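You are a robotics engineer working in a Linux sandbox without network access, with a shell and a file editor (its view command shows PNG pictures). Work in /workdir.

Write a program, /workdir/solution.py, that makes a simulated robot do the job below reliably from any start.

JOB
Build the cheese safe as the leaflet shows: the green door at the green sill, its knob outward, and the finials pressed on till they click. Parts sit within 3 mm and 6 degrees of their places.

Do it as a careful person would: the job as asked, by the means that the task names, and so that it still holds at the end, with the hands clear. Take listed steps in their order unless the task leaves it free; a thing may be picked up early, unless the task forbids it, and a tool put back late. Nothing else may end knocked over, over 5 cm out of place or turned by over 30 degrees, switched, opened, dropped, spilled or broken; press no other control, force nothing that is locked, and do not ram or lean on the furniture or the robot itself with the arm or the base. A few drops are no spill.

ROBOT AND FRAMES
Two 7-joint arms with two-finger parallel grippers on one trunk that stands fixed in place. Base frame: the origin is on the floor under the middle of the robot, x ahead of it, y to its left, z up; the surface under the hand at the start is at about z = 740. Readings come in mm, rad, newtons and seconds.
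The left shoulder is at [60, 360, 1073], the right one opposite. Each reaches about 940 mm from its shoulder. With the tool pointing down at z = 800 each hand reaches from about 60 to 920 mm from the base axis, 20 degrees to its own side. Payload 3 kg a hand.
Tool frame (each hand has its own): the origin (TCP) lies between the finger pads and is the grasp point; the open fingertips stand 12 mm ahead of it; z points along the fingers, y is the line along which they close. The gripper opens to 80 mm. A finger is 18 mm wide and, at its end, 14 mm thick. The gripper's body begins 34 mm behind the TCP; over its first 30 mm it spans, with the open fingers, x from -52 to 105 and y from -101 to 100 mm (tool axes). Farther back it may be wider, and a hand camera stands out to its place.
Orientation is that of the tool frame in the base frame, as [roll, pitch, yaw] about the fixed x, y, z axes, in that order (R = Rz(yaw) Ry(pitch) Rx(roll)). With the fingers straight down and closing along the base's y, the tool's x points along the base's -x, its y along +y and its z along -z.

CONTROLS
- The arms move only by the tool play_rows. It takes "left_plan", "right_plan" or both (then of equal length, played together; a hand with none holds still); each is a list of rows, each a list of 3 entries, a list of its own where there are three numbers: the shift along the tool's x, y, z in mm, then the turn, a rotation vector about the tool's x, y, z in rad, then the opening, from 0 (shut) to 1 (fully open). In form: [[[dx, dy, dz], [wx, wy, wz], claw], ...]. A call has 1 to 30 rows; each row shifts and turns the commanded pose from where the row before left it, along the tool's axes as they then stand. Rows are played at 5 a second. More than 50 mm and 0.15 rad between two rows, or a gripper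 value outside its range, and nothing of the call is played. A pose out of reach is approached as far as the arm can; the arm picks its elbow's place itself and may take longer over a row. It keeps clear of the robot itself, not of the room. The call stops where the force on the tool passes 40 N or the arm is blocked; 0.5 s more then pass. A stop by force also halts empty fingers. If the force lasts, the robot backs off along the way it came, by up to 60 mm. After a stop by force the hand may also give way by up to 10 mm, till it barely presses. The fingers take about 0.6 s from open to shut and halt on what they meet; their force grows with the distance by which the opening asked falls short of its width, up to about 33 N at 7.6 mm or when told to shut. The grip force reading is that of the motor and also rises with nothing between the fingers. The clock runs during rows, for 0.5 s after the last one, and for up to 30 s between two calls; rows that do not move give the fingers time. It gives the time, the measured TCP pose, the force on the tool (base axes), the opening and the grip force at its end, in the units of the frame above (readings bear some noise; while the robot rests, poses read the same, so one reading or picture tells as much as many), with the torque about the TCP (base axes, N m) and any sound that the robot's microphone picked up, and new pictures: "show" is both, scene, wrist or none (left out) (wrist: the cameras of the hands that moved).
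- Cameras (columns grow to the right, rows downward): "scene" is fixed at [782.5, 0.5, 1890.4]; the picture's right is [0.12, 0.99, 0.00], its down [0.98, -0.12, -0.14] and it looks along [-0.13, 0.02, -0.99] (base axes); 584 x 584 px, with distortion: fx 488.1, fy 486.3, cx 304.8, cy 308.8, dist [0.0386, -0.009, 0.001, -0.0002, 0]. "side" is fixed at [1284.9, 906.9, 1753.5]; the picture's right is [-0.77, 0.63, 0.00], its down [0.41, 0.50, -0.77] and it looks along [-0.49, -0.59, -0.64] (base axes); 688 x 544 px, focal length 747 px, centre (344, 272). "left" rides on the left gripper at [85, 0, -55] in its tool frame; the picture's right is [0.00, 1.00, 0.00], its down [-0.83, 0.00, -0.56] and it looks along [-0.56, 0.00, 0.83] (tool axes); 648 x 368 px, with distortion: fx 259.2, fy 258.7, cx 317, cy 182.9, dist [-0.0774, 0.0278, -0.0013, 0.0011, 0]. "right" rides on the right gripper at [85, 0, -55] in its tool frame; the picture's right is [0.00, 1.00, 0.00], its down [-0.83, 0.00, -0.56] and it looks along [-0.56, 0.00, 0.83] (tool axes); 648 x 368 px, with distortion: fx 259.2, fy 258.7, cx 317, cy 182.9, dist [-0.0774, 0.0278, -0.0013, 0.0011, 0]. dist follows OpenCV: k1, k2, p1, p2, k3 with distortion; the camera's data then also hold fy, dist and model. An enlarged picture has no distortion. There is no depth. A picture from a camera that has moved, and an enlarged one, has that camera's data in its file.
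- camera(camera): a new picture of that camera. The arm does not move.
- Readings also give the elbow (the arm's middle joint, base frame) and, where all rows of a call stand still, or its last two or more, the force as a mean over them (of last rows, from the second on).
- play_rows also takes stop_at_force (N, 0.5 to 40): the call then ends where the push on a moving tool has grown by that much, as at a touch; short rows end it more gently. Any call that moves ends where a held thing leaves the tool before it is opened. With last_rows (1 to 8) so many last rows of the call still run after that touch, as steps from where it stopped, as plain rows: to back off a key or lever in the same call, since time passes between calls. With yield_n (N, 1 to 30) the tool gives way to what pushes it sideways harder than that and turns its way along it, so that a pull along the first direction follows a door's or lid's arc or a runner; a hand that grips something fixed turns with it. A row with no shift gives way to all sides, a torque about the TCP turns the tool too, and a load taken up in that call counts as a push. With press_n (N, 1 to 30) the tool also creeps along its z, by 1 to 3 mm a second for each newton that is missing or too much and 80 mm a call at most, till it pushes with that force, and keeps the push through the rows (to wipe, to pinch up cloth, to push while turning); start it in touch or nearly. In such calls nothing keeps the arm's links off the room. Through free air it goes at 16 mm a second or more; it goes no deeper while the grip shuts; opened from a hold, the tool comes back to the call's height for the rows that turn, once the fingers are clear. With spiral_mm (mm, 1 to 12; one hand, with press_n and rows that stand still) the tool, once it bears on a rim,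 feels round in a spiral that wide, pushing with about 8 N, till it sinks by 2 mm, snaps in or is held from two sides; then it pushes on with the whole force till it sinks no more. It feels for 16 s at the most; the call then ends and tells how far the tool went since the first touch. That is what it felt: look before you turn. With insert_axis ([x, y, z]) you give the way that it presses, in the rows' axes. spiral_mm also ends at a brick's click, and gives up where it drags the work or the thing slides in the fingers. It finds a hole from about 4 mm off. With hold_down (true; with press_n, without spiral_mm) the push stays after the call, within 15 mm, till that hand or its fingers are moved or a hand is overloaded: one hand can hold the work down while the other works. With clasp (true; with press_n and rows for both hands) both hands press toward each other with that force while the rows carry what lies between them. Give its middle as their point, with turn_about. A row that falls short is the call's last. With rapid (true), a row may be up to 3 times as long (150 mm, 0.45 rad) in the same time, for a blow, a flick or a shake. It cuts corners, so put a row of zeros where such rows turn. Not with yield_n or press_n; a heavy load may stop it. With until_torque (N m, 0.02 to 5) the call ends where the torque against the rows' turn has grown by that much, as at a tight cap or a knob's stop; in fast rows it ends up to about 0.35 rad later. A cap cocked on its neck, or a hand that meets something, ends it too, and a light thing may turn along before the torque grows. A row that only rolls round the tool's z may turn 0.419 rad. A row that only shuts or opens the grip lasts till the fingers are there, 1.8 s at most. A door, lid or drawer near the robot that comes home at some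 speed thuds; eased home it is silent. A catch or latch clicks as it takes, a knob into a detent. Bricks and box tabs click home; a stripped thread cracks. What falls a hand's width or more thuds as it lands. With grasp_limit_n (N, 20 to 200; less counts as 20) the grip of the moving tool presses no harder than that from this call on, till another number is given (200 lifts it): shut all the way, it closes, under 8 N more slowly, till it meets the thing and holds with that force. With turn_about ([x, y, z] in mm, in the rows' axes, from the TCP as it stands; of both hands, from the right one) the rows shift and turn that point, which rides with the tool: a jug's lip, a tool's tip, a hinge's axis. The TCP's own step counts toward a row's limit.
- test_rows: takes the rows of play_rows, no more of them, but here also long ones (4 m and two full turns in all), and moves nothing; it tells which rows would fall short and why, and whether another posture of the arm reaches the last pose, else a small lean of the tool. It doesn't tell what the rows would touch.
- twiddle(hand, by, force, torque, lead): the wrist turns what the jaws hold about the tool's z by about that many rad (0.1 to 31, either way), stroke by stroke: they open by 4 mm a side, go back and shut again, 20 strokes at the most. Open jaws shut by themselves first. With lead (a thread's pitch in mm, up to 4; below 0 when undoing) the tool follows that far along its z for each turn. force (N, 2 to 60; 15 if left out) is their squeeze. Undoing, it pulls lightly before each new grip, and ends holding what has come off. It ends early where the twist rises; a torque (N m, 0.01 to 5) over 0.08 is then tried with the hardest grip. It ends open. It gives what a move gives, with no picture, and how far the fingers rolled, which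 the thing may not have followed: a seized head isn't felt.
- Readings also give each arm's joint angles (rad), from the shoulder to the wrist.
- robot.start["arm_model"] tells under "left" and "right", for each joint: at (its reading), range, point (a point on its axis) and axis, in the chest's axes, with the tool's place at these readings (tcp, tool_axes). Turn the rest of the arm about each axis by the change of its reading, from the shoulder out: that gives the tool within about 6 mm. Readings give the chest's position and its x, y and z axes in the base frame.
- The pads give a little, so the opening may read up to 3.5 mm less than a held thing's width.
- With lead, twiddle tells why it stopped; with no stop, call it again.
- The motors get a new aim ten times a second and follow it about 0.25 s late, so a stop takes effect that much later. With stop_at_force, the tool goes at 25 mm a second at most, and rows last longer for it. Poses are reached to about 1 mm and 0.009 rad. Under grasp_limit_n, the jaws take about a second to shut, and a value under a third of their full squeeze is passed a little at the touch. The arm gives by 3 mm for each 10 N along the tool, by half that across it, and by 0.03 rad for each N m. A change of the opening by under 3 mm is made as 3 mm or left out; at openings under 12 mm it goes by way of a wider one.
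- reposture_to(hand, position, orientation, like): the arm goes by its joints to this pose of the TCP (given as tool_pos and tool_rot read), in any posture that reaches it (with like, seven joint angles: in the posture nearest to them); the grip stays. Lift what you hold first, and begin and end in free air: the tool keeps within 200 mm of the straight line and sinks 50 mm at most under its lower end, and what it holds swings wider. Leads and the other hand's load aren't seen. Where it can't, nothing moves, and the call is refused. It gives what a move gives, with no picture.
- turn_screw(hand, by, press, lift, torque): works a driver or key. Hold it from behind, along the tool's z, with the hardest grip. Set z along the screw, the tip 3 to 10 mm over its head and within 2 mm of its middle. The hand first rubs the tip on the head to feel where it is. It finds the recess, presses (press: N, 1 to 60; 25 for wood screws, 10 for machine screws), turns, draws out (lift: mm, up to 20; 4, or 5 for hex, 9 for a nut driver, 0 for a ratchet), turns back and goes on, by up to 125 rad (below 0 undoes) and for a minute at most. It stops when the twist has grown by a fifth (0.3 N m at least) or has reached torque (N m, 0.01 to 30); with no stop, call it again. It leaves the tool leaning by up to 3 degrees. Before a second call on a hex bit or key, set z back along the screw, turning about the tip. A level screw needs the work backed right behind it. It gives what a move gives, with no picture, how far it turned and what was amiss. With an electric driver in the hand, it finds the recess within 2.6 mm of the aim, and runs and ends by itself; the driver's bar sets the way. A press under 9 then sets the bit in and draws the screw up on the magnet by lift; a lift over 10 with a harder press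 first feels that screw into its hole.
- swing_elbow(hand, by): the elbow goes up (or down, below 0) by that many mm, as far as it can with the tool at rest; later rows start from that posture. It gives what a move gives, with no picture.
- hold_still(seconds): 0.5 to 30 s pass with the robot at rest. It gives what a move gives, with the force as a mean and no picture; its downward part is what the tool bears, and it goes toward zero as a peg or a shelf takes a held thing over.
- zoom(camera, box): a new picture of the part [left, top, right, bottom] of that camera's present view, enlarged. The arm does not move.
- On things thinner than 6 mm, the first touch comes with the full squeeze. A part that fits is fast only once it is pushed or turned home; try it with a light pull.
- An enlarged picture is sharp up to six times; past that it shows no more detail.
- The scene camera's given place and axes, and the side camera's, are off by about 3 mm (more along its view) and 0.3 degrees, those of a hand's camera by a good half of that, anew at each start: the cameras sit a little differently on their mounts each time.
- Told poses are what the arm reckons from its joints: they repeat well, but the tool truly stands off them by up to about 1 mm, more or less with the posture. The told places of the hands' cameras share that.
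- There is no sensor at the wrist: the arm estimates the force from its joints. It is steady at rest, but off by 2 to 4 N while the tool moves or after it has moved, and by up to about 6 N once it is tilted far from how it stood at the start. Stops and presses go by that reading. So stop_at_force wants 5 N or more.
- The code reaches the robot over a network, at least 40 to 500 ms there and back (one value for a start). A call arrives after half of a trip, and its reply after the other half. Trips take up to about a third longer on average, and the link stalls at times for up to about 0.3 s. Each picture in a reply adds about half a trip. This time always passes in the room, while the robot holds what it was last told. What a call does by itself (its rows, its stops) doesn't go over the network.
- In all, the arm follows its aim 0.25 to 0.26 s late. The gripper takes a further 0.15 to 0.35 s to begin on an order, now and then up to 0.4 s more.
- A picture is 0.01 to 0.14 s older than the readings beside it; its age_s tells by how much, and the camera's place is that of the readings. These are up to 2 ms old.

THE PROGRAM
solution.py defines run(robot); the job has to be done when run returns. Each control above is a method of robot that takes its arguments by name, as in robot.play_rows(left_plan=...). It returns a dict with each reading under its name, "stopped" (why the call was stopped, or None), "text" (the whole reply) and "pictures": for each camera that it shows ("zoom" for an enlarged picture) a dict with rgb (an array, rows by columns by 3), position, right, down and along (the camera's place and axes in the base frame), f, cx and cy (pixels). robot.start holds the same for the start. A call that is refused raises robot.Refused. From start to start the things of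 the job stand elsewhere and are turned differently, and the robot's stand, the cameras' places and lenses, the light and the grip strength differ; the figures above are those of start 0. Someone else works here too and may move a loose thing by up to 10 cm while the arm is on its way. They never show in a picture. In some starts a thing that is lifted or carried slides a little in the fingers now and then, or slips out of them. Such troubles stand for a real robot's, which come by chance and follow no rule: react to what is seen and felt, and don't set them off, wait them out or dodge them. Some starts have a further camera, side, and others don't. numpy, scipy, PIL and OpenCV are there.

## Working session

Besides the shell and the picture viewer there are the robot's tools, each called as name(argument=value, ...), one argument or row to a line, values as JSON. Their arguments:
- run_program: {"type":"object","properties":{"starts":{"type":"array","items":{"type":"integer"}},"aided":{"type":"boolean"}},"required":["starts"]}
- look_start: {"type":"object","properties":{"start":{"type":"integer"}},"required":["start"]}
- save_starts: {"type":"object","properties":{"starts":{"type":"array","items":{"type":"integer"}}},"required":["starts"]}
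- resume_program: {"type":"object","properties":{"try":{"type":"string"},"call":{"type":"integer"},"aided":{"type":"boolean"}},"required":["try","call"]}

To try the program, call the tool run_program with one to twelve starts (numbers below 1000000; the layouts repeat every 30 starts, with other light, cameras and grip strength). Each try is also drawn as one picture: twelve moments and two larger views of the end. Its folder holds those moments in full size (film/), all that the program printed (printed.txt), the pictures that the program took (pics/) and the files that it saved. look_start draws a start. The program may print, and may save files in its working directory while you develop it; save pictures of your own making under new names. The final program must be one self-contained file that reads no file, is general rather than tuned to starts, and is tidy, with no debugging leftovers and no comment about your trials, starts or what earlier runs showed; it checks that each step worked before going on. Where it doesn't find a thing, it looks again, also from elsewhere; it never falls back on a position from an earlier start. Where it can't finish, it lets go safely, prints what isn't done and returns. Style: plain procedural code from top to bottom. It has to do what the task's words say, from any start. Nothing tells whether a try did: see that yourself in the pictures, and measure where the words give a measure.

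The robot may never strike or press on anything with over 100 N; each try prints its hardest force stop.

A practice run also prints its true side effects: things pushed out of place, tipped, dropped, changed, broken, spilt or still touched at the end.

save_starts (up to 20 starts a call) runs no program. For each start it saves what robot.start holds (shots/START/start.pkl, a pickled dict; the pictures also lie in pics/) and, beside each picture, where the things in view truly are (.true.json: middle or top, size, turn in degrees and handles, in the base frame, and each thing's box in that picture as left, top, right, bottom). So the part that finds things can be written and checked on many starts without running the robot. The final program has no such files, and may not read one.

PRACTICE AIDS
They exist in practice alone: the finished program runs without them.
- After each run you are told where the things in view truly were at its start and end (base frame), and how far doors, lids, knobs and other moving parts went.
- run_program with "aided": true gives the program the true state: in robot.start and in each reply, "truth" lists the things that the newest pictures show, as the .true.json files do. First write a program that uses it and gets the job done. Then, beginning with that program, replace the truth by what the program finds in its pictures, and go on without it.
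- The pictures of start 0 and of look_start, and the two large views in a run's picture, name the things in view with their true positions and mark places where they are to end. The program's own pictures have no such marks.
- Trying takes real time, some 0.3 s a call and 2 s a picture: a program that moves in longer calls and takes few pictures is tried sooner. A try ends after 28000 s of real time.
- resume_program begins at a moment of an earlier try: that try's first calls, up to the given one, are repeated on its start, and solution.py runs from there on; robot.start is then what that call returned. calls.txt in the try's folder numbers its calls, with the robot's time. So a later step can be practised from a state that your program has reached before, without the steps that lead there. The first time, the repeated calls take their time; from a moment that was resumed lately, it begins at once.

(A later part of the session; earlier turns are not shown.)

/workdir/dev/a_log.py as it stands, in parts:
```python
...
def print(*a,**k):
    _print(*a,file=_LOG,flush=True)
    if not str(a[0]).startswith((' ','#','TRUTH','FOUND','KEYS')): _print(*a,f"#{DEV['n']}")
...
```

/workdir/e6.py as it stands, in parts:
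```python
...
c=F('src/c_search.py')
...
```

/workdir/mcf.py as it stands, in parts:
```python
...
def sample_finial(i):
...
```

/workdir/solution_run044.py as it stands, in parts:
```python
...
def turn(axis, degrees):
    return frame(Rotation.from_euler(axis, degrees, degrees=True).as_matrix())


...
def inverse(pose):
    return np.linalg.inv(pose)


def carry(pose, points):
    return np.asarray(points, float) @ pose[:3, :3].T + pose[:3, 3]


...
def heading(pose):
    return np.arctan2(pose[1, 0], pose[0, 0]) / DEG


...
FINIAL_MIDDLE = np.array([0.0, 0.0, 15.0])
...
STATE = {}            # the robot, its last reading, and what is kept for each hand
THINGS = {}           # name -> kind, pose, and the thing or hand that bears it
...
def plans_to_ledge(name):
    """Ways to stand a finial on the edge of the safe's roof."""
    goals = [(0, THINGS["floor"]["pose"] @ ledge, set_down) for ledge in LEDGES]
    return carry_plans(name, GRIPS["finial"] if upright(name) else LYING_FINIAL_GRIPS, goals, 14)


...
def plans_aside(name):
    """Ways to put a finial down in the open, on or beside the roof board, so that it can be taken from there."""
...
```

View /workdir/pics/a.png

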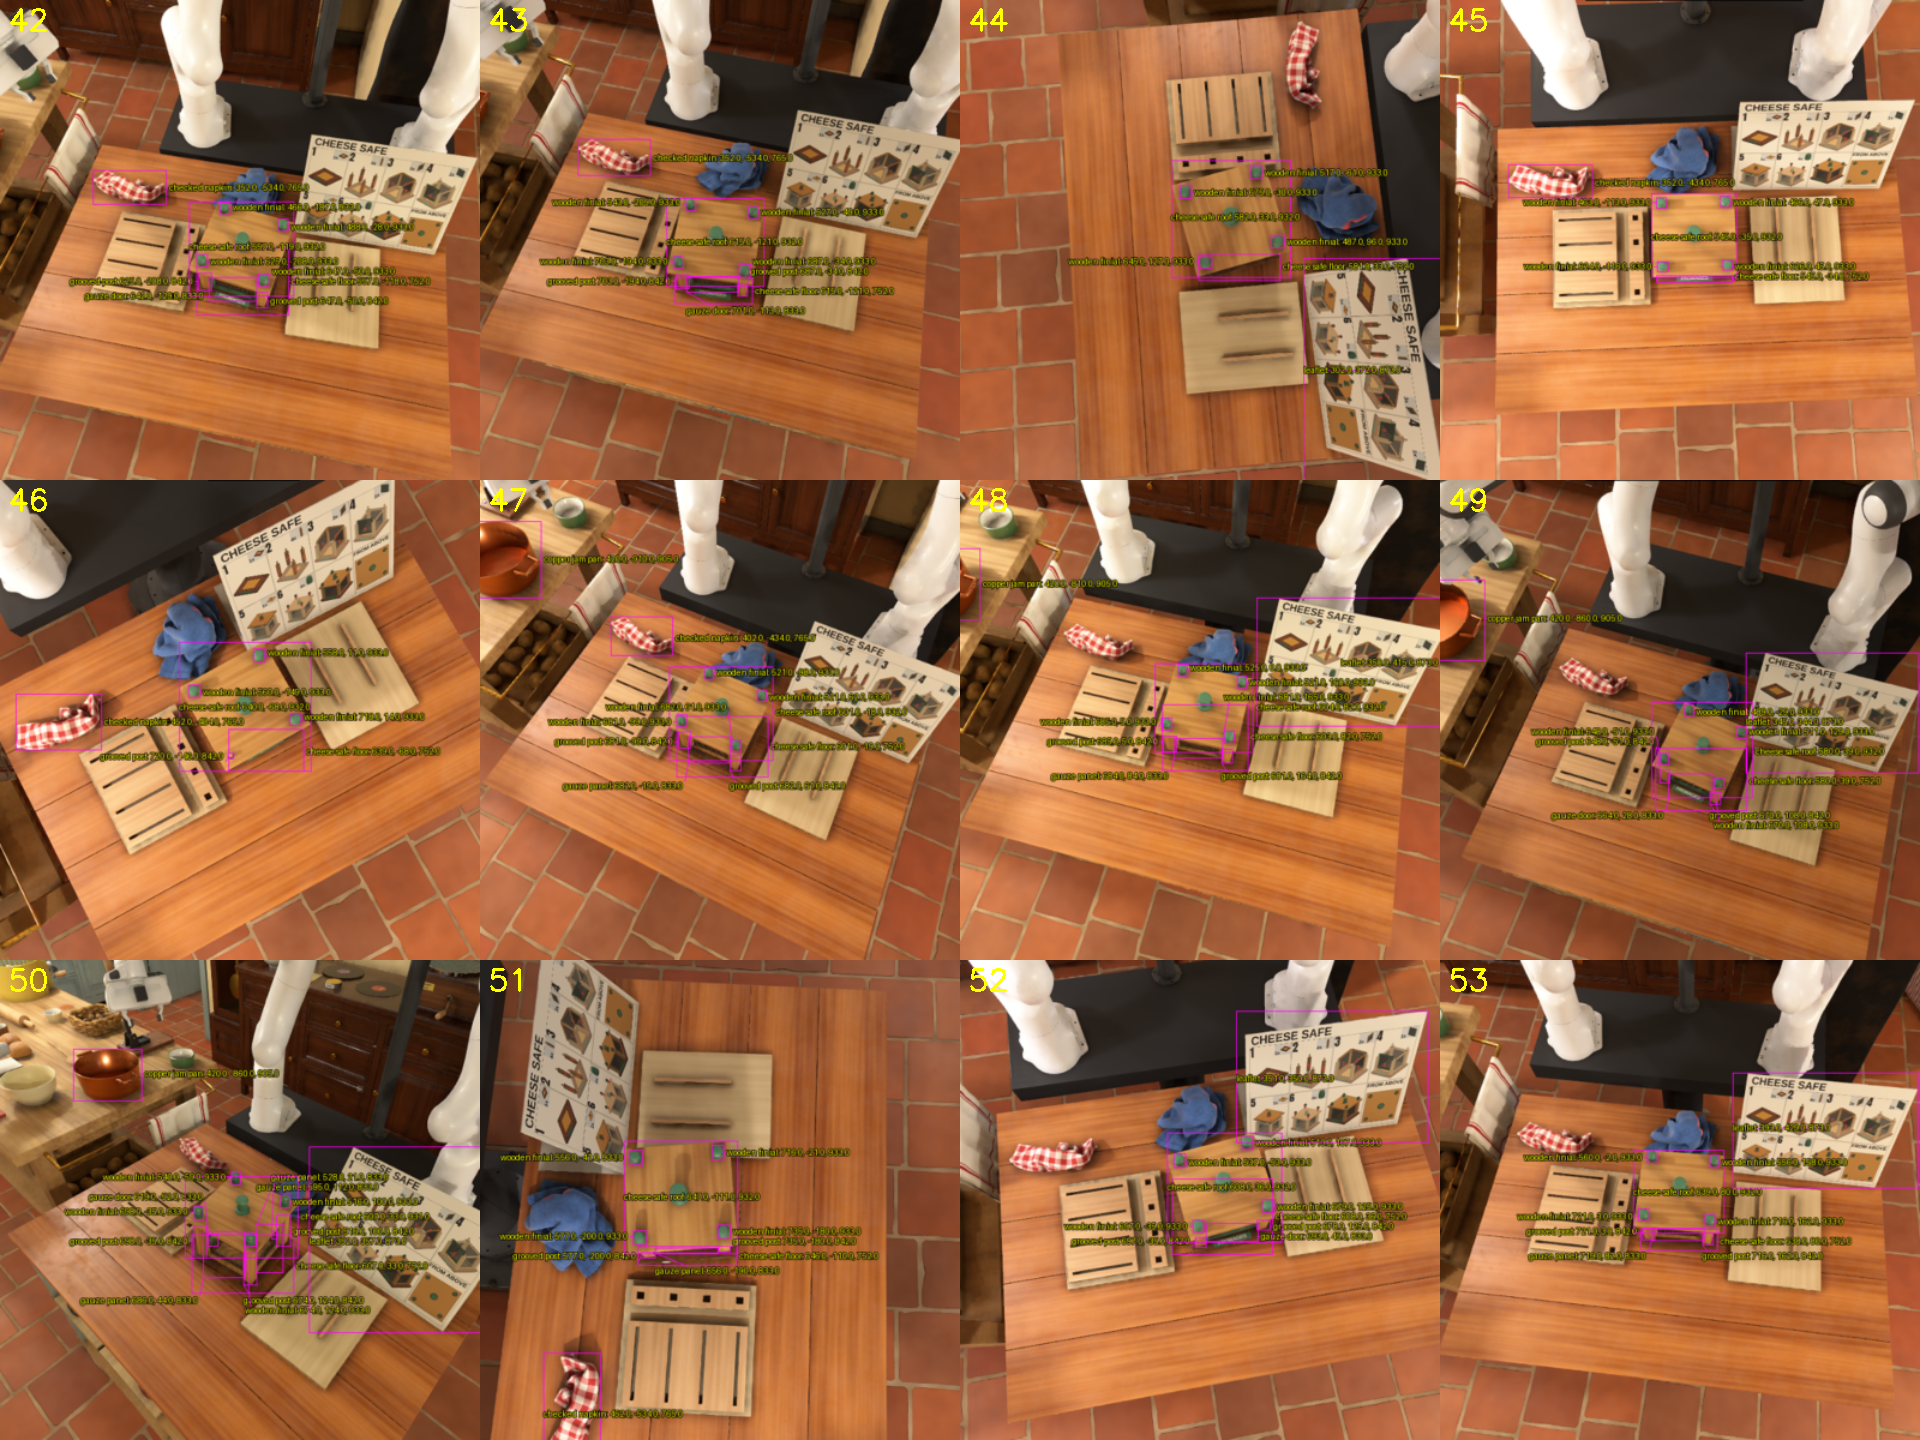

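```bash
cd /workdir; cat > mcf3.py <<'E'
from mcf import *
for i in map(int,sys.argv[1:]):
    name=sample_finial(i); STATE['setbacks']=3; t=time.time()
    p=next(plans_to_ledge(name),None) or next(plans_aside(name),None)
    if p is None:
        F=THINGS['floor']['pose']; c=carry(THINGS[name]['pose'],FINIAL_MIDDLE); F=F@turn('z',-np.round(heading(F)/90)*90)
        print(i,'NONE rel',carry(inverse(F),c).round().tolist(),'at',c.round().tolist(),'axis',round(heading(THINGS[name]['pose']@turn('y',-90))-heading(F))%180,'board side',int(np.sign(THINGS['board']['pose'][1,3]-F[1,3])),f'{time.time()-t:.0f}s',flush=True)
print('done',i)
E
(timeout 570 python3 mcf3.py $(seq 0 2 119) > o1.txt 2>&1 & timeout 570 python3 mcf3.py $(seq 1 2 119) > o2.txt 2>&1; wait); cat o1.txt o2.txt
```

```text
2 NONE rel [128.0, -51.0, -12.0] at [784.0, -20.0, 752.0] axis 68 board side 1 14s
12 NONE rel [150.0, 79.0, -12.0] at [788.0, 9.0, 752.0] axis 39 board side 1 13s
14 NONE rel [-121.0, 96.0, -12.0] at [520.0, -39.0, 752.0] axis 88 board side 1 13s
18 NONE rel [287.0, 27.0, -12.0] at [870.0, -97.0, 752.0] axis 150 board side 1 17s
22 NONE rel [-141.0, -41.0, -12.0] at [516.0, -9.0, 752.0] axis 150 board side 1 16s
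24 NONE rel [-5.0, 7.0, 12.0] at [670.0, 32.0, 776.0] axis 163 board side 1 14s
32 NONE rel [167.0, 115.0, -12.0] at [805.0, 45.0, 752.0] axis 168 board side 1 13s
44 NONE rel [167.0, 147.0, -12.0] at [850.0, 161.0, 752.0] axis 62 board side 1 16s
46 NONE rel [150.0, 93.0, -12.0] at [777.0, 31.0, 752.0] axis 23 board side 1 15s
48 NONE rel [1.0, -27.0, 12.0] at [604.0, -4.0, 776.0] axis 172 board side 1 14s
50 NONE rel [149.0, 91.0, -12.0] at [790.0, 25.0, 752.0] axis 87 board side 1 13s
52 NONE rel [176.0, 114.0, -12.0] at [814.0, 45.0, 752.0] axis 42 board side 1 13s
54 NONE rel [255.0, 150.0, -12.0] at [888.0, 57.0, 752.0] axis 54 board side 1 18s
56 NONE rel [141.0, -52.0, -12.0] at [761.0, -30.0, 752.0] axis 40 board side 1 18s
68 NONE rel [151.0, 43.0, -12.0] at [755.0, 62.0, 752.0] axis 162 board side 1 13s
70 NONE rel [234.0, 120.0, -12.0] at [875.0, 56.0, 752.0] axis 29 board side 1 15s
80 NONE rel [-45.0, 18.0, 12.0] at [565.0, 62.0, 776.0] axis 49 board side 1 13s
84 NONE rel [-33.0, 103.0, 12.0] at [648.0, 129.0, 776.0] axis 146 board side 1 10s
86 NONE rel [148.0, -59.0, -12.0] at [778.0, -120.0, 752.0] axis 164 board side 1 11s
90 NONE rel [41.0, 19.0, 12.0] at [684.0, -49.0, 776.0] axis 71 board side 1 11s
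92 NONE rel [-118.0, -41.0, -12.0] at [520.0, -110.0, 752.0] axis 90 board side 1 11s
5 NONE rel [44.0, 5.0, 12.0] at [692.0, 23.0, 776.0] axis 147 board side -1 19s
7 NONE rel [-142.0, 48.0, -12.0] at [495.0, 79.0, 752.0] axis 2 board side 1 12s
9 NONE rel [39.0, 20.0, 12.0] at [641.0, -97.0, 776.0] axis 84 board side 1 15s
11 NONE rel [138.0, -94.0, -12.0] at [740.0, -10.0, 752.0] axis 18 board side 1 14s
15 NONE rel [-56.0, 17.0, 12.0] at [581.0, 50.0, 776.0] axis 159 board side 1 14s
17 NONE rel [-103.0, 27.0, 12.0] at [500.0, 104.0, 776.0] axis 41 board side 1 15s
21 NONE rel [203.0, -72.0, -12.0] at [860.0, -169.0, 752.0] axis 146 board side 1 15s
23 NONE rel [137.0, -40.0, -12.0] at [714.0, -152.0, 752.0] axis 27 board side 1 15s
29 NONE rel [74.0, 125.0, -12.0] at [670.0, 9.0, 752.0] axis 139 board side 1 16s
35 NONE rel [-27.0, 21.0, 12.0] at [610.0, 54.0, 776.0] axis 163 board side 1 14s
47 NONE rel [229.0, 53.0, -12.0] at [867.0, 85.0, 752.0] axis 69 board side 1 15s
49 NONE rel [-45.0, 14.0, 12.0] at [557.0, -108.0, 776.0] axis 11 board side 1 16s
53 NONE rel [50.0, 59.0, 12.0] at [655.0, 113.0, 776.0] axis 109 board side 1 15s
69 NONE rel [5.0, -28.0, 12.0] at [609.0, -147.0, 776.0] axis 13 board side 1 14s
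71 NONE rel [-48.0, 47.0, 12.0] at [555.0, 132.0, 776.0] axis 113 board side 1 13s
75 NONE rel [-10.0, 7.0, 12.0] at [628.0, 40.0, 776.0] axis 64 board side 1 12s
79 NONE rel [39.0, 9.0, 12.0] at [642.0, 30.0, 776.0] axis 174 board side 1 12s
81 NONE rel [-35.0, 2.0, 12.0] at [615.0, -122.0, 776.0] axis 161 board side 1 10s
87 NONE rel [257.0, 210.0, -12.0] at [894.0, 242.0, 752.0] axis 14 board side 1 14s
89 NONE rel [105.0, -4.0, 12.0] at [708.0, -118.0, 776.0] axis 97 board side 1 13s
91 NONE rel [-116.0, 122.0, -12.0] at [487.0, 207.0, 752.0] axis 102 board side 1 12s
97 NONE rel [232.0, 54.0, -12.0] at [835.0, 124.0, 752.0] axis 65 board side 1 19s
99 NONE rel [153.0, -57.0, -12.0] at [752.0, -41.0, 752.0] axis 105 board side 1 16s
101 NONE rel [129.0, 53.0, -12.0] at [773.0, -53.0, 752.0] axis 126 board side 1 14s
103 NONE rel [-0.0, -8.0, 12.0] at [579.0, -112.0, 776.0] axis 162 board side 1 15s
```

```bash
cd /workdir && cmp solution.py solution_run044.py && echo same && wc -l solution.py && ls && ls src dev && wc -l src/*.py
```

```text
same
2230 solution.py
__pycache__
base.py
build.sh
clouds
dev
dev_old
dump.py
e1.py
e2.py
e3.py
e4.py
e5.py
e6.py
e7.py
e8.py
ed.py
lib.py
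mc.py
mc2.py
mc3.py
mc4.py
mcf.py
mcf2.py
mcf3.py
mkcloud.py
mkset.py
new_search.py
o1.txt
o2.txt
par.sh
pics
postset.pkl
runs
sheet.py
shots
solution.py
solution_run044.py
src
src_v10
src_v11
src_v12
src_v13
src_v3
src_v4
src_v5
src_v6
src_v7
src_v8
src_v9
start0
stats_.py
t1.py
t10.py
t11.py
t12.py
t13.py
t14.py
t15.py
t16.py
t17.py
t18.py
t19.py
t2.py
t20.py
t21.py
t22.py
t23.py
t24.py
t25.py
t26.py
t27.py
t28.py
t29.py
t3.py
t30.py
t31.py
t32.py
t33.py
t34.py
t35.py
t36.py
t37.py
t38.py
t39.py
t4.py
t40.py
t41.py
t42.py
t43.py
t44.py
t45.py
t46.py
t47.py
t48.py
t49.py
t5.py
t50.py
t51.py
t52.py
t53.py
t54.py
t55.py
t56.py
t57.py
t58.py
t59.py
t6.py
t60.py
t61.py
t62.py
t63.py
t7.py
t70.py
t71.py
t72.py
t73.py
t74.py
t75.py
t76.py
t77.py
t78.py
t79.py
t8.py
t80.py
t81.py
t82.py
t83.py
t84.py
t85.py
t86.py
t87.py
t88.py
t89.py
t9.py
t90.py
t91.py
t92.py
t_kin.py
tune.py
unused.py
v1.py
vf.py
viz.py
dev:
a_log.py
c_diag.py
h_head.py
l_lower.py
o_posts.py
p_probe.py
q_case.py
r_resume.py
s_swing.py
t_trough.py
x_slip.py

src:
a_geometry.py
b_vision.py
c_search.py
d_arm.py
e_motion.py
f_find.py
g_job.py
   252 src/a_geometry.py
   216 src/b_vision.py
   221 src/c_search.py
   248 src/d_arm.py
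   240 src/e_motion.py
   305 src/f_find.py
   748 src/g_job.py
  2230 total
```

```bash
cd /workdir && grep -n -i -E "truth|open\(|pickle|\.save|imwrite|debug|start ?[0-9]|trial|earlier run|practice|aided" solution.py | head -30; echo ---; grep -n "^import\|^from" solution.py; echo ---; awk 'length>130' solution.py | wc -l; sed -n 1,120p solution.py
```

```text
442:    trials = np.vstack([np.zeros(6), qmc.Sobol(6, seed=1).random_base2(12) * 2 - 1])
445:    while np.prod(np.maximum(sizes / width, 1)) > len(trials) / 4:
450:    cells = np.clip(np.rint(trials @ moves[few].T * 4 / width).astype(int) + 200, 0, 400)
453:    guesses, support = settle(moves[few], found[few], strengths[few], np.vstack([trials[best], trials[:1]]), widths, 0)
---
1:from contextlib import suppress
2:from functools import partial, reduce
3:from itertools import chain, combinations, islice
5:import cv2
6:import numpy as np
7:from scipy.ndimage import binary_fill_holes, distance_transform_edt, gaussian_filter, map_coordinates
8:from scipy.optimize import linear_sum_assignment
9:from scipy.spatial.transform import Rotation
10:from scipy.stats import qmc
---
48
from contextlib import suppress
from functools import partial, reduce
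from itertools import chain, combinations, islice

import cv2
import numpy as np
from scipy.ndimage import binary_fill_holes, distance_transform_edt, gaussian_filter, map_coordinates
from scipy.optimize import linear_sum_assignment
from scipy.spatial.transform import Rotation
from scipy.stats import qmc

# ---------------------------------------------------------------- poses (4 x 4, mm)

DEG = np.pi / 180
UP = np.array([0.0, 0.0, 1.0])


def frame(rotation=None, position=(0, 0, 0)):
    pose = np.eye(4)
    if rotation is not None:
        pose[:3, :3] = rotation
    pose[:3, 3] = position
    return pose


def shift(x, y, z):
    return frame(None, (x, y, z))


def turn(axis, degrees):
    return frame(Rotation.from_euler(axis, degrees, degrees=True).as_matrix())


def spins(step):
    return np.array([turn("z", a) for a in range(0, 360, step)])


def each_of(*choices):
    """All poses that are made of one from each list in turn."""
    return reduce(lambda a, b: (a[:, None] @ b).reshape(-1, 4, 4), map(np.array, choices))


def raised(pose, height):
    return shift(0, 0, height) @ pose


def inverse(pose):
    return np.linalg.inv(pose)


def carry(pose, points):
    return np.asarray(points, float) @ pose[:3, :3].T + pose[:3, 3]


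def carry_each(poses, point):
    return poses[:, :3, :3] @ point + poses[:, :3, 3]


def unit(vectors):
    vectors = np.asarray(vectors, float)
    return vectors / (np.linalg.norm(vectors, axis=-1, keepdims=True) + 1e-12)


def rotvec(rotation):
    return Rotation.from_matrix(rotation).as_rotvec()


def heading(pose):
    return np.arctan2(pose[1, 0], pose[0, 0]) / DEG


def euler(pose):
    rest = turn("z", -heading(pose)) @ pose
    return [float(np.arctan2(-rest[1, 2], rest[1, 1])), float(np.arctan2(-rest[2, 0], rest[0, 0])), float(heading(pose) * DEG)]


def lean(pose):
    return np.arccos(np.clip(pose[2, 2], -1, 1)) / DEG


def levelled(pose):
    """The pose stood upright."""
    return along(UP, pose[:3, 3], pose[:3, 0])


def apart(a, b):
    """Distance (mm) and angle (degrees) between two poses."""
    return np.linalg.norm(a[:3, 3] - b[:3, 3]), np.linalg.norm(rotvec(a[:3, :3].T @ b[:3, :3])) / DEG


def along(axis, position, x_near=(1.0, 0.0, 0.0)):
    """The pose at position whose z is axis and whose x is nearest to x_near."""
    z = unit(axis)
    y = np.cross(z, x_near)
    y = unit(y if np.linalg.norm(y) > 1e-3 else np.cross(z, [0.3, 0.5, 0.8]))
    return frame(np.column_stack([np.cross(y, z), y, z]), position)


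# ---------------------------------------------------------------- shapes
# A shape has straight edges, turned solids (axis point and a profile of radius, height), and
# boxes (pose, half sizes) that stand for it where it hides things or is in the way.

def box(xs, ys, zs):
    spans = np.array([xs, ys, zs], float)
    return shift(*spans.mean(1)), np.abs(spans[:, 1] - spans[:, 0]) / 2


def placed(pose, boxes):
    return [(pose @ centre, half) for centre, half in boxes]


def outline(points):
    points = np.array(points, float)
    return list(np.stack([points, np.roll(points, -1, 0)], 1))


def rectangle(xs, ys):
    return [(xs[0], ys[0]), (xs[1], ys[0]), (xs[1], ys[1]), (xs[0], ys[1])]
```

```bash
cd /workdir && sed -n 1,400p src/g_job.py
```

```text
# ---------------------------------------------------------------- the job

def grips_of(height, yaws, tilts, turns, thick, offset=0, cost=0):
    """Grips at a height on a thing's axis, offset toward the camera; tilt 0 is along that axis, and above 0 the camera dips."""
    return [(cost + min((tilt / 25) ** 2, 4), shift(0, 0, height) @ turn("z", yaw) @ DOWN @ shift(offset, 0, 0) @ turn("y", -tilt), turns, thick)
            for yaw in yaws for tilt in tilts]


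def side_grips(height, yaws, tilts, turns, cost=0):
    """Grips from the side, short enough of the axis for the fingertips to clear what the thing lies on."""
    return [grip for sign in (-1, 1) for grip in grips_of(height, yaws, sign * np.array(tilts), turns, 24, sign * 5.5, cost)]


def slab_grips(kind, yaws):
    """The pads go under the top rail, beside the door's knob, so that the rail rests on them; failing that, on the rail."""
    return (grips_of(112, yaws, (0, 8, -8, 14, -14), TURNS[kind], 2, 23)
            + grips_of(129, yaws, (0, 10, 20, -15, -30), TURNS[kind], 6, 23, 4))


def rough_grips(name):
    """Families of grips on a finial from above, at any angle to its axis."""
    pose = THINGS[name]["pose"]
    middle = inverse(pose) @ along(UP, carry(pose, FINIAL_MIDDLE), pose[:3, 2])
    return [(height + 8 * np.sin(2 * yaw * DEG) ** 2 + abs(roll) / 5,
             each_of([middle @ shift(0, 0, height) @ turn("z", yaw)], spins(180), [DOWN @ turn("y", tilt) @ turn("x", roll) for tilt in range(-60, 61, 10)]),
             np.eye(4), FINIAL_HIGH * abs(np.sin(yaw * DEG)) + 24 * abs(np.cos(yaw * DEG)))
            for height in (5, 9) for yaw in range(0, 180, 15) for roll in (0, -12, 12)]


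SQUARE = (0, 90, 180, 270)
GRIPS = {"post": grips_of(135, SQUARE, (0, 15, -15, -30), TURNS["post"], 24),
         "panel": slab_grips("panel", (90,)),
         "door": slab_grips("door", (90, 270)),
         "roof": grips_of(32, (0,), (0,), TURNS["roof"], 26) + grips_of(32, (0,), (15, -15, -30), TURNS["roof"], 26, 0, 1.5),
         "finial": grips_of(17, (0,), (0, 20, -20, -40), TURNS["finial"], 24) + grips_of(23, (0,), (0,), spins(15), 24, 0, 2)}
FALLEN_POST_GRIPS = [grip for height, tilts, cost in (
    (138, (20, 45, 60, 70, 80, 90), 5), (124, (45, 60, 75, 90), 4), (100, (60, 75, 90), 4), (60, (90, 105, 120), 1),
    (35, (90, 105, 120), 0), (14, (90, 100, 110, 120, 135), 1), (2, (90, 100, 110, 120, 135), 2))
    for grip in side_grips(height, SQUARE, tilts, TURNS["post"], cost)]
ALL_POST_GRIPS = each_of([shift(0, 0, height) for height in range(2, 139, 8)], [grip[1] for grip in side_grips(0, SQUARE, range(20, 161, 10), None)])
HEMMED_POST_GRIPS = [(abs(skew) / 4, ALL_POST_GRIPS, turn("z", skew), 24 + abs(skew) / 3) for skew in (0, -11, 11, -22, 22)]
LOW_POST_GRIPS = [grip for height in (8, 75) for grip in grips_of(height, SQUARE, (90, -90, 120, -120), TURNS["post"], 24)]
LYING_FINIAL_GRIPS = side_grips(16, (0,), (60, 70, 80, 90), spins(180))
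UPENDED_FINIAL_GRIPS = side_grips(16, (0,), (120, 135, 150), spins(30))
LEDGES = [turn("z", yaw) @ shift(82, y, ROOF_TOP) for yaw in SQUARE for y in (-25, 0, 25)]
# How high over its seat a part may first touch, and from how high it is measured against the safe.
ENTRY = {"post": TENON, "panel": POST_HIGH, "door": POST_HIGH, "roof": PIN_TOP - POST_HIGH, "finial": PIN_TOP - ROOF_TOP}
HOVER = {"post": 60, "panel": PIN_TOP + 25, "door": PIN_TOP + 25, "roof": 45, "finial": 30}
PROBES = [(0, 0), (1.5, 0), (-1.5, 0), (0, 1.5), (0, -1.5), (3, 0), (-3, 0), (1.5, 1.5), (-1.5, -1.5), (1.5, -1.5), (-1.5, 1.5),
          (0, 3), (0, -3), (4.5, 0), (-4.5, 0)]
MEETING = shift(560, 0, TABLE + 420)   # where the hands pass a post
ROUNDS = 40           # how often the work may be taken up again in all
PATIENCE = 8          # and how often without a part coming into place


def move_held(name, pose, step=FAST):
    """Moves the hand so that the thing it holds comes to the pose."""
    hand = THINGS[name]["on"]
    move(hand, pose @ inverse(THINGS[name]["pose"]) @ tool(hand), step=step)


def easiest(costs):
    """Of each hand's costs, the hand and the choice that cost least; the other hand is parked."""
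    costs = np.array([costs[hand] for hand in HANDS])
    if not np.isfinite(costs).any():
        raise Trouble("no hand reaches there")
    which, best = np.unravel_index((costs + variety(costs.shape)).argmin(), costs.shape)
    park(HANDS[1 - which])
    return HANDS[which], best


def approach(name, plans):
    """Goes over the thing for the first plan that the arm can follow, and gives that plan."""
    for plan in islice(plans, 10):
        hand = plan["hand"]
        park(other_hand(hand))
        STATE["opening"][hand] = plan["opening"]
        travel(hand, aloft(hand, plan["pick"]), plan["posture"])
        if reaches(hand, plan["path"]):
            return plan
    raise Trouble(f"there is no way to move the {name}")


def last_look(name, hand):
    """Puts right where a thing is from just over it."""
    thing, views = THINGS[name], [look(hand, room_of(name, 10))]
    kind, axes = thing["kind"], frame(None, room_of(name).mean(0))
    if kind in FLAT:
        refit(name, views, (6, 6, 0.5, 0, 0, 4), axes, [thing["pose"] @ turn("y", tip) for tip in (0, -7, 7)])
        thing["pose"] = levelled(thing["pose"])
    else:
        refit(name, views, (6, 6, 2, 0, 0, 0 if kind == "finial" and upright(name) else 4), axes)
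    if kind == "finial":
        rest_finial(name)
    if kind == "door" and agreement(views, KNOB, thing["pose"] @ turn("z", 180)) > max(agreement(views, KNOB, thing["pose"]), 0):
        thing["pose"] = thing["pose"] @ turn("z", 180)
        raise Trouble("the door's knob is on its other side")


def close_on(name, hand, pose, thick):
    if feel_to(hand, pose, 10) > 3:
        raise Trouble(f"the fingers met something near the {name}")
    set_jaws(hand, 0)
    if not max(min(thick, 24) - 5, 1) < reading(hand, "width") < thick + 3:
        raise Trouble(f"the fingers did not close on the {name}")


def take(name, plan):
    """Picks a thing up as planned and carries it over its goal."""
    hand, slant, thing = plan["hand"], plan["slant"], THINGS[name]
    on_thing = inverse(thing["pose"]) @ plan["pick"]
    distance = max(room_of(name)[:, 2].max() + 32 - plan["pick"][2, 3], slant)
    hover = backed(plan["pick"], distance, slant)
    move(hand, at_height(hover, max(hover[2, 3], CLEAR)), step=30)
    come_down(hand, hover)
    last_look(name, hand)
    pick = thing["pose"] @ on_thing
    move(hand, backed(pick, distance - 10, slant), step=SLOW)
    close_on(name, hand, pick, plan["thick"])
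    thing.update(way_back=dict(plan, home=inverse(THINGS["rack"]["pose"]) @ thing["pose"], bearer=thing["on"]), on=hand, pose=tool(hand) @ inverse(plan["grip"]))
    drawn = STATE["aim"][hand] @ shift(0, 0, -slant)
    move(hand, drawn, raised(drawn, 25), step=6)
    rise(hand, plan["high"])
    move(hand, *plan["across"])


def measure(name, bearer, seat, earlier=()):
    """Measures the held part and, unless that hides it, what is to bear it, in one picture."""
    hand, kind = THINGS[name]["on"], THINGS[name]["kind"]
    mouth = carry(THINGS[bearer]["pose"] @ seat, corners_of([box((-60, 60), (-60, 60), (0, ENTRY[kind]))]))
    views = [look(hand, np.vstack([room_of(name, 8), mouth]))]
    refit_held(name, views)
    if kind != "roof":
        refit_bearer(bearer, [*earlier, *views])
    return views


def measure_panel(name, bearer):
    """Measures a held panel and what is to bear it. The other hand's camera sees its face; its own sees it
    edge-on, which tells best where it is sideways."""
    hand = THINGS[name]["on"]
    own = look(hand)
    refit_bearer(bearer, [own])
    across = look_across(other_hand(hand), np.vstack([room_of(name, 30), room_of(bearer)]), THINGS[name]["pose"][:3, 0])
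    refit_held(name, [own, in_step(across, bearer)])
    refit(name, [own], (0, 3, 0, 2, 0, 1.5), tool(hand), least=0)


def between_posts(seat, hand):
    """A panel's seat put right to where the tops of its two posts are seen, as these may lean a little."""
    tops = []
    for end in carry(seat, [(0, -PITCH, 0), (0, PITCH, 0)]):
        post = min(named("post"), key=lambda name: np.linalg.norm(THINGS[name]["pose"][:3, 3] - end))
        pose = THINGS[post]["pose"]
        view = look(hand, carry(pose, corners_of([box((-25, 25), (-25, 25), (100, PIN_TOP))])))
        seen, support = fit([view], POST_TOP, pose, (3, 3, 0, 0, 0, 2), None, boxes_but(post))
        tops.append((seen if support > 0.4 else pose)[:3, 3])
    return along(UP, np.mean(tops, 0), np.cross(tops[1] - tops[0], UP))


def come_over(name, pose):
    """Brings the held thing down exactly to a pose, and tells whether nothing was in its way.
    Friction leaves the arm a little off, but alike each time it comes down."""
    thing, hand = THINGS[name], THINGS[name]["on"]
    if feel_to(hand, pose @ inverse(thing["pose"]) @ tool(hand), 10) > 4:
        return False
    for _ in range(3):
        change = at_height(levelled(pose), 0) @ inverse(at_height(levelled(thing["pose"]), 0))
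        if np.abs(carry(change, room_of(name)) - room_of(name)).max() < 0.4:
            break
        aim = change @ STATE["aim"][hand]
        move(hand, raised(aim, 6), aim, step=GENTLE)
    return True


def enters(name, bearer):
    """Lowers a held panel a little and looks whether both corners went down.
    One that catches turns it in the fingers, with a force too small to feel."""
    thing, hand = THINGS[name], THINGS[name]["on"]
    before = carry(thing["pose"], PANEL_FEET)
    if feel_to(hand, raised(STATE["aim"][hand], -12), 8, 2) > 3:
        return False
    measure_panel(name, bearer)
    return (before - carry(thing["pose"], PANEL_FEET))[:, 2].min() > 9.5


def lower(name, goal, entry, started=lambda: True):
    """Lowers the held thing on to the goal and tells whether it got there; if not, it is lifted clear again."""
    thing, hand = THINGS[name], THINGS[name]["on"]
    if come_over(name, raised(goal, entry + 4)) and started():
        feel_to(hand, raised(STATE["aim"][hand], goal[2, 3] - thing["pose"][2, 3] - 9), 8)
    height = thing["pose"][2, 3] - goal[2, 3]
    if abs(height) > 6:
        move(hand, raised(STATE["aim"][hand], max(HOVER[thing["kind"]] - height, 6)), step=SLOW)
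    if height < -6:
        raise Trouble(f"there is nothing under the {name}")
    return height < 6


def feel_in(name, bearer, seat, entry):
    """Brings a held post, roof or finial into a seat; after a miss it is measured again and tried a little aside.
    A post is measured where its end shows against the dark of the socket."""
    thing, hand = THINGS[name], THINGS[name]["on"]
    from_high = measure(name, bearer, seat)
    for attempt, (ahead, aside) in enumerate(PROBES[:1] + PROBES):
        hover = (HOVER[thing["kind"]] + 7 * (attempt % 3)) * UP
        if thing["kind"] == "post":
            sight = camera_view(hand)["pose"][:3, 3] - thing["pose"][:3, 3]
            sight -= 12 * unit(sight * [1, 1, 0])
            hover = sight * hover[2] / sight[2] - 12 * unit(sight * [1, 1, 0])
        move_held(name, shift(*hover) @ THINGS[bearer]["pose"] @ seat, 25)
        measure(name, bearer, seat, from_high if thing["kind"] == "finial" else [])
        side = unit(tool(hand)[:3, 1] * [1, 1, 0])
        if lower(name, shift(*(ahead * np.cross(side, UP) + aside * side)) @ THINGS[bearer]["pose"] @ seat, entry):
            return
    raise Trouble(f"the {name} would not go in")


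def slide_in(name, bearer, seat, entry):
    """Brings a held panel into its grooves or its slot. It is measured from beside them, where it hides neither post."""
    thing, hand = THINGS[name], THINGS[name]["on"]
    shoulder = carry(inverse(THINGS[bearer]["pose"] @ seat), STATE["arm"][hand]["points"][1])
    for aside, ahead in PROBES:
        move_held(name, THINGS[bearer]["pose"] @ seat @ shift(np.copysign(40, shoulder[0]), 0, HOVER["panel"]), 25)
        measure_panel(name, bearer)
        goal = THINGS[bearer]["pose"] @ seat
        if gaps((goal @ inverse(thing["pose"]) @ tool(hand))[None], PALM, obstacles_but(name))[0] < 0 or lean(thing["pose"]) > 18:
            raise Trouble(f"the {name} has swung in the fingers")
        goal = (between_posts(goal, hand) if bearer == "floor" else goal) @ shift(aside, ahead, 0)
        move_held(name, raised(goal, HOVER["panel"]), 20)
        if lower(name, goal, entry, partial(enters, name, bearer)):
            return
    raise Trouble(f"the {name} would not go in")


def straighten(name, slot):
    """Stands a panel that has swung in the fingers on its low corner, beside its slot in the rack, and rolls it upright."""
    thing, hand = THINGS[name], THINGS[name]["on"]
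    foot = PANEL_FEET[carry(thing["pose"], PANEL_FEET)[:, 2].argmin()]
    inward = np.sign(carry(inverse(slot), THINGS["rack"]["pose"][:3, 3])[0])
    spot = carry(slot, foot + [20 * inward, 0, SLOT_DEEP])
    move(hand, shift(*(spot - carry(thing["pose"], foot)) * [1, 1, 0]) @ STATE["aim"][hand], step=20)
    if not 2 < feel_to(hand, raised(STATE["aim"][hand], spot[2] - carry(thing["pose"], foot)[2] - 10), 6) < 16:
        rise(hand, tool(hand)[2, 3] + 150, SLOW)
        raise Trouble(f"the {name} did not touch the rack where it should")
    corner, start = thing["pose"] @ shift(*foot), STATE["aim"][hand]
    rolled = sweep(corner, levelled(corner), 0, 12) @ inverse(corner)
    play(hand, [frame(start[:3, :3], point) for point in carry_each(rolled, start[:3, 3])], GENTLE, press_n=12)
    thing["pose"] = rolled[-1] @ corner @ shift(*-foot)
    move(hand, raised(STATE["aim"][hand], HOVER["panel"] - SLOT_DEEP), step=20)


def let_go(name, opening):
    hand = THINGS[name]["on"]
    THINGS[name]["on"] = None
    set_jaws(hand, opening)
    move(hand, backed(STATE["aim"][hand], 40), step=SLOW)


def bear_down(hand, force, clicks=np.inf):
    """Pushes down from a light touch, harder and harder, up to the force or till more than so many clicks were heard."""
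    touch = STATE["aim"][hand]
    for depth in range(2, 36, 2):
        if STATE["clicks"] > clicks or reading(hand, "force")[2] > force or play(hand, [raised(touch, -depth)], step=1.5):
            break
        STATE["aim"][hand] = raised(touch, -depth)


def press(hand, clicks, force):
    """Presses on a finial till it clicks, and eases off without pulling on it."""
    touch = STATE["aim"][hand]
    bear_down(hand, force, clicks)
    play(hand, [at_height(touch, tool(hand)[2, 3])], step=GENTLE)


def press_head(name):
    """Presses a finial that sits on its pin with the shut fingertips."""
    head, clicks = carry(THINGS[name]["pose"], [0, 0, FINIAL_HIGH + 12]), STATE["clicks"]
    poses = np.concatenate([shift(*head) @ spins(30) @ DOWN @ turn("y", tilt) for tilt in (0, 15, -15, 30)])
    hand, best = easiest({hand: pose_costs(hand, poses, 0, obstacles_but(name)) + np.repeat([0, 1, 1, 3], 12) for hand in HANDS})
    STATE["opening"][hand] = 0
    travel(hand, aloft(hand, poses[best]))
    move(hand, raised(poses[best], 40), raised(poses[best], 15), step=25)
    feel_to(hand, raised(poses[best], -4), 6, GENTLE)
    press(hand, clicks, 40)
    move(hand, raised(STATE["aim"][hand], 30), step=SLOW)


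def set_in(name, plan):
    """Puts the held part into its place in the safe, lets go and looks whether it sits there or has stuck higher up."""
    hand, thing, clicks = plan["hand"], THINGS[name], STATE["clicks"]
    kind = thing["kind"]
    seat = inverse(THINGS["floor"]["pose"]) @ plan["place"] @ inverse(plan["grip"])
    (slide_in if kind in FLAT else feel_in)(name, "floor", seat, ENTRY[kind])
    if kind == "finial":
        press(hand, clicks, 30)
    let_go(name, plan["opening"])
    thing.update(pose=THINGS["floor"]["pose"] @ seat, read=False, clicked=STATE["clicks"] > clicks)
    starts = [raised(thing["pose"], height) for height in (0, *np.arange(10, min(ENTRY[kind], 30) + 5, 6))]
    views = [look(hand, room_of(name, 15))] + ([in_step(look(other_hand(hand), room_of(name, 60)), "floor")] if kind in FLAT else [])
    refit(name, views, (3, 3, 3, 1, 1, 0 if kind == "finial" else 2), None, starts, 0.2)
    if not note_seat(name):
        raise Trouble(f"the {name} does not sit in its place")
    STATE["setbacks"] = 0


def set_in_rack(name, plan):
    slot = inverse(THINGS["rack"]["pose"]) @ plan["place"] @ inverse(plan["grip"])
    feel_in(name, "rack", slot, SLOT_DEEP)
    let_go(name, plan["opening"])
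    THINGS[name].update(pose=THINGS["rack"]["pose"] @ slot, on="rack", read=False)


def set_down(name, plan):
    """Sets a held finial down on the planned spot and looks how it has come to rest."""
    hand, goal = plan["hand"], plan["place"] @ inverse(plan["grip"])
    over = raised(goal, 45) @ inverse(THINGS[name]["pose"]) @ tool(hand)
    move(hand, at_height(over, max(over[2, 3], CLEAR)), step=25)
    come_down(hand, over)
    if lean(goal) < 1:
        refit_held(name, [look(hand, room_of(name, 15))])
        if not lower(name, goal, 6):
            raise Trouble(f"something is in the way of the {name}")
    else:
        feel_to(hand, raised(STATE["aim"][hand], -53), 7)
    let_go(name, plan["opening"])
    inspect_finial(name)


def meeting_costs(hand, poses):
    """What it costs this hand to come to each pose, along its fingers and from its own side."""
    costs = sum(pose_costs(hand, poses @ shift(0, 0, -back), OPEN, obstacles_but()) for back in (0, 190))
    return np.where(poses[:, 1, 2] * SIDE[hand] < 0.1, costs + 2 * poses[:, 2, 2] ** 2, np.inf)


def setting_costs(hand, poses):
    """What it costs this hand to come down on each pose with a post."""
    return sum(pose_costs(hand, raised(poses, height), 44, obstacles_but()) for height in (0, 190))


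def hand_over(name, grips):
    """Passes a held post to the other hand, which takes it by the easiest of the grips; gives that grip."""
    thing, hand = THINGS[name], PALM + finger_boxes(50)
    giver, taker = thing["on"], other_hand(thing["on"])
    offers = np.array([MEETING @ turn("z", yaw) @ turn("x", tip) @ turn("z", side) @ DOWN
                       for yaw in (0, -30, 30) for tip in range(-90, 91, 15) for side in (-90, 90)])
    takes = inverse(tool(giver)) @ thing["pose"] @ np.array([grip[1] for grip in grips])
    costs = np.array([grip[0] + 3 * pose[2, 2] + 60 / gap + meeting_costs(taker, offers @ pose) if gap > 15 else np.full(len(offers), np.inf)
                      for grip, pose, gap in zip(grips, takes, gaps(takes, hand, hand))]) + meeting_costs(giver, offers)
    if not np.isfinite(costs).any():
        raise Trouble(f"the hands cannot pass the {name}")
    which, offer = np.unravel_index((costs + variety(costs.shape)).argmin(), costs.shape)
    grip = grips[which][1]
    move(giver, at_height(aloft(giver, STATE["aim"][giver]), MEETING[2, 3]))
    travel(giver, offers[offer])
    STATE["opening"][taker] = 50
    travel(taker, thing["pose"] @ grip @ shift(0, 0, -190))
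    try:
        move(taker, thing["pose"] @ grip @ shift(0, 0, -80), step=25)
        refit_held(name, [look(camera, room_of(name, 15)) for camera in HANDS])
        move(taker, thing["pose"] @ grip @ shift(0, 0, -55), step=SLOW)
        close_on(name, taker, thing["pose"] @ grip, 24)
        thing.update(on=taker, pose=tool(taker) @ inverse(grip), way_back=None)
    finally:
        empty = taker if thing["on"] == giver else giver
        set_jaws(empty, 50)
        play(empty, [STATE["aim"][empty] @ shift(0, 0, -190)], 20)
        park(empty)
    return grip


def pass_and_set_in(name, plan):
    """Passes a held post from hand to hand till one that reaches a free seat has it by its top, and puts it in."""
    seats, height = THINGS["floor"]["pose"] @ np.array(SEATS["post"])[free_seats("post")], plan["grip"][2, 3]
    seats = seats[uncovered(name, seats)]
    grips = {hand: [(cost + setting_costs(hand, seats @ grip).min(initial=np.inf), grip) for cost, grip, _, _ in GRIPS["post"]] for hand in HANDS}
    able = [hand for hand in HANDS if min(cost for cost, _ in grips[hand]) < np.inf]
    if not able:
        raise Trouble(f"no hand reaches a seat for the {name}")
    while height > 80 or other_hand(THINGS[name]["on"]) not in able:
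        height = hand_over(name, LOW_POST_GRIPS)[2, 3]
    hand = other_hand(THINGS[name]["on"])
    grip = hand_over(name, grips[hand])
    place = seats[setting_costs(hand, seats @ grip).argmin()] @ grip
    postures, costs = postures_for(STATE["arm"][hand], place[None])
    travel(hand, at_height(aloft(hand, place), MEETING[2, 3]), postures[0, costs.argmin()])
    move(hand, raised(place, 190))
    set_in(name, {"hand": hand, "place": place, "grip": grip, "opening": 44})


def put_back(name):
    """Returns a held thing to where it was taken; if that has failed before, sets it down where it is."""
    thing = THINGS[name]
    hand, plan = thing["on"], thing["way_back"]
    if thing["kind"] not in FLAT or STATE["setbacks"] > PATIENCE:
        thing["way_back"] = None
    if plan:
        high = max(carrying_height(name, dict(plan, grip=inverse(thing["pose"]) @ tool(hand))), plan["high"])
```

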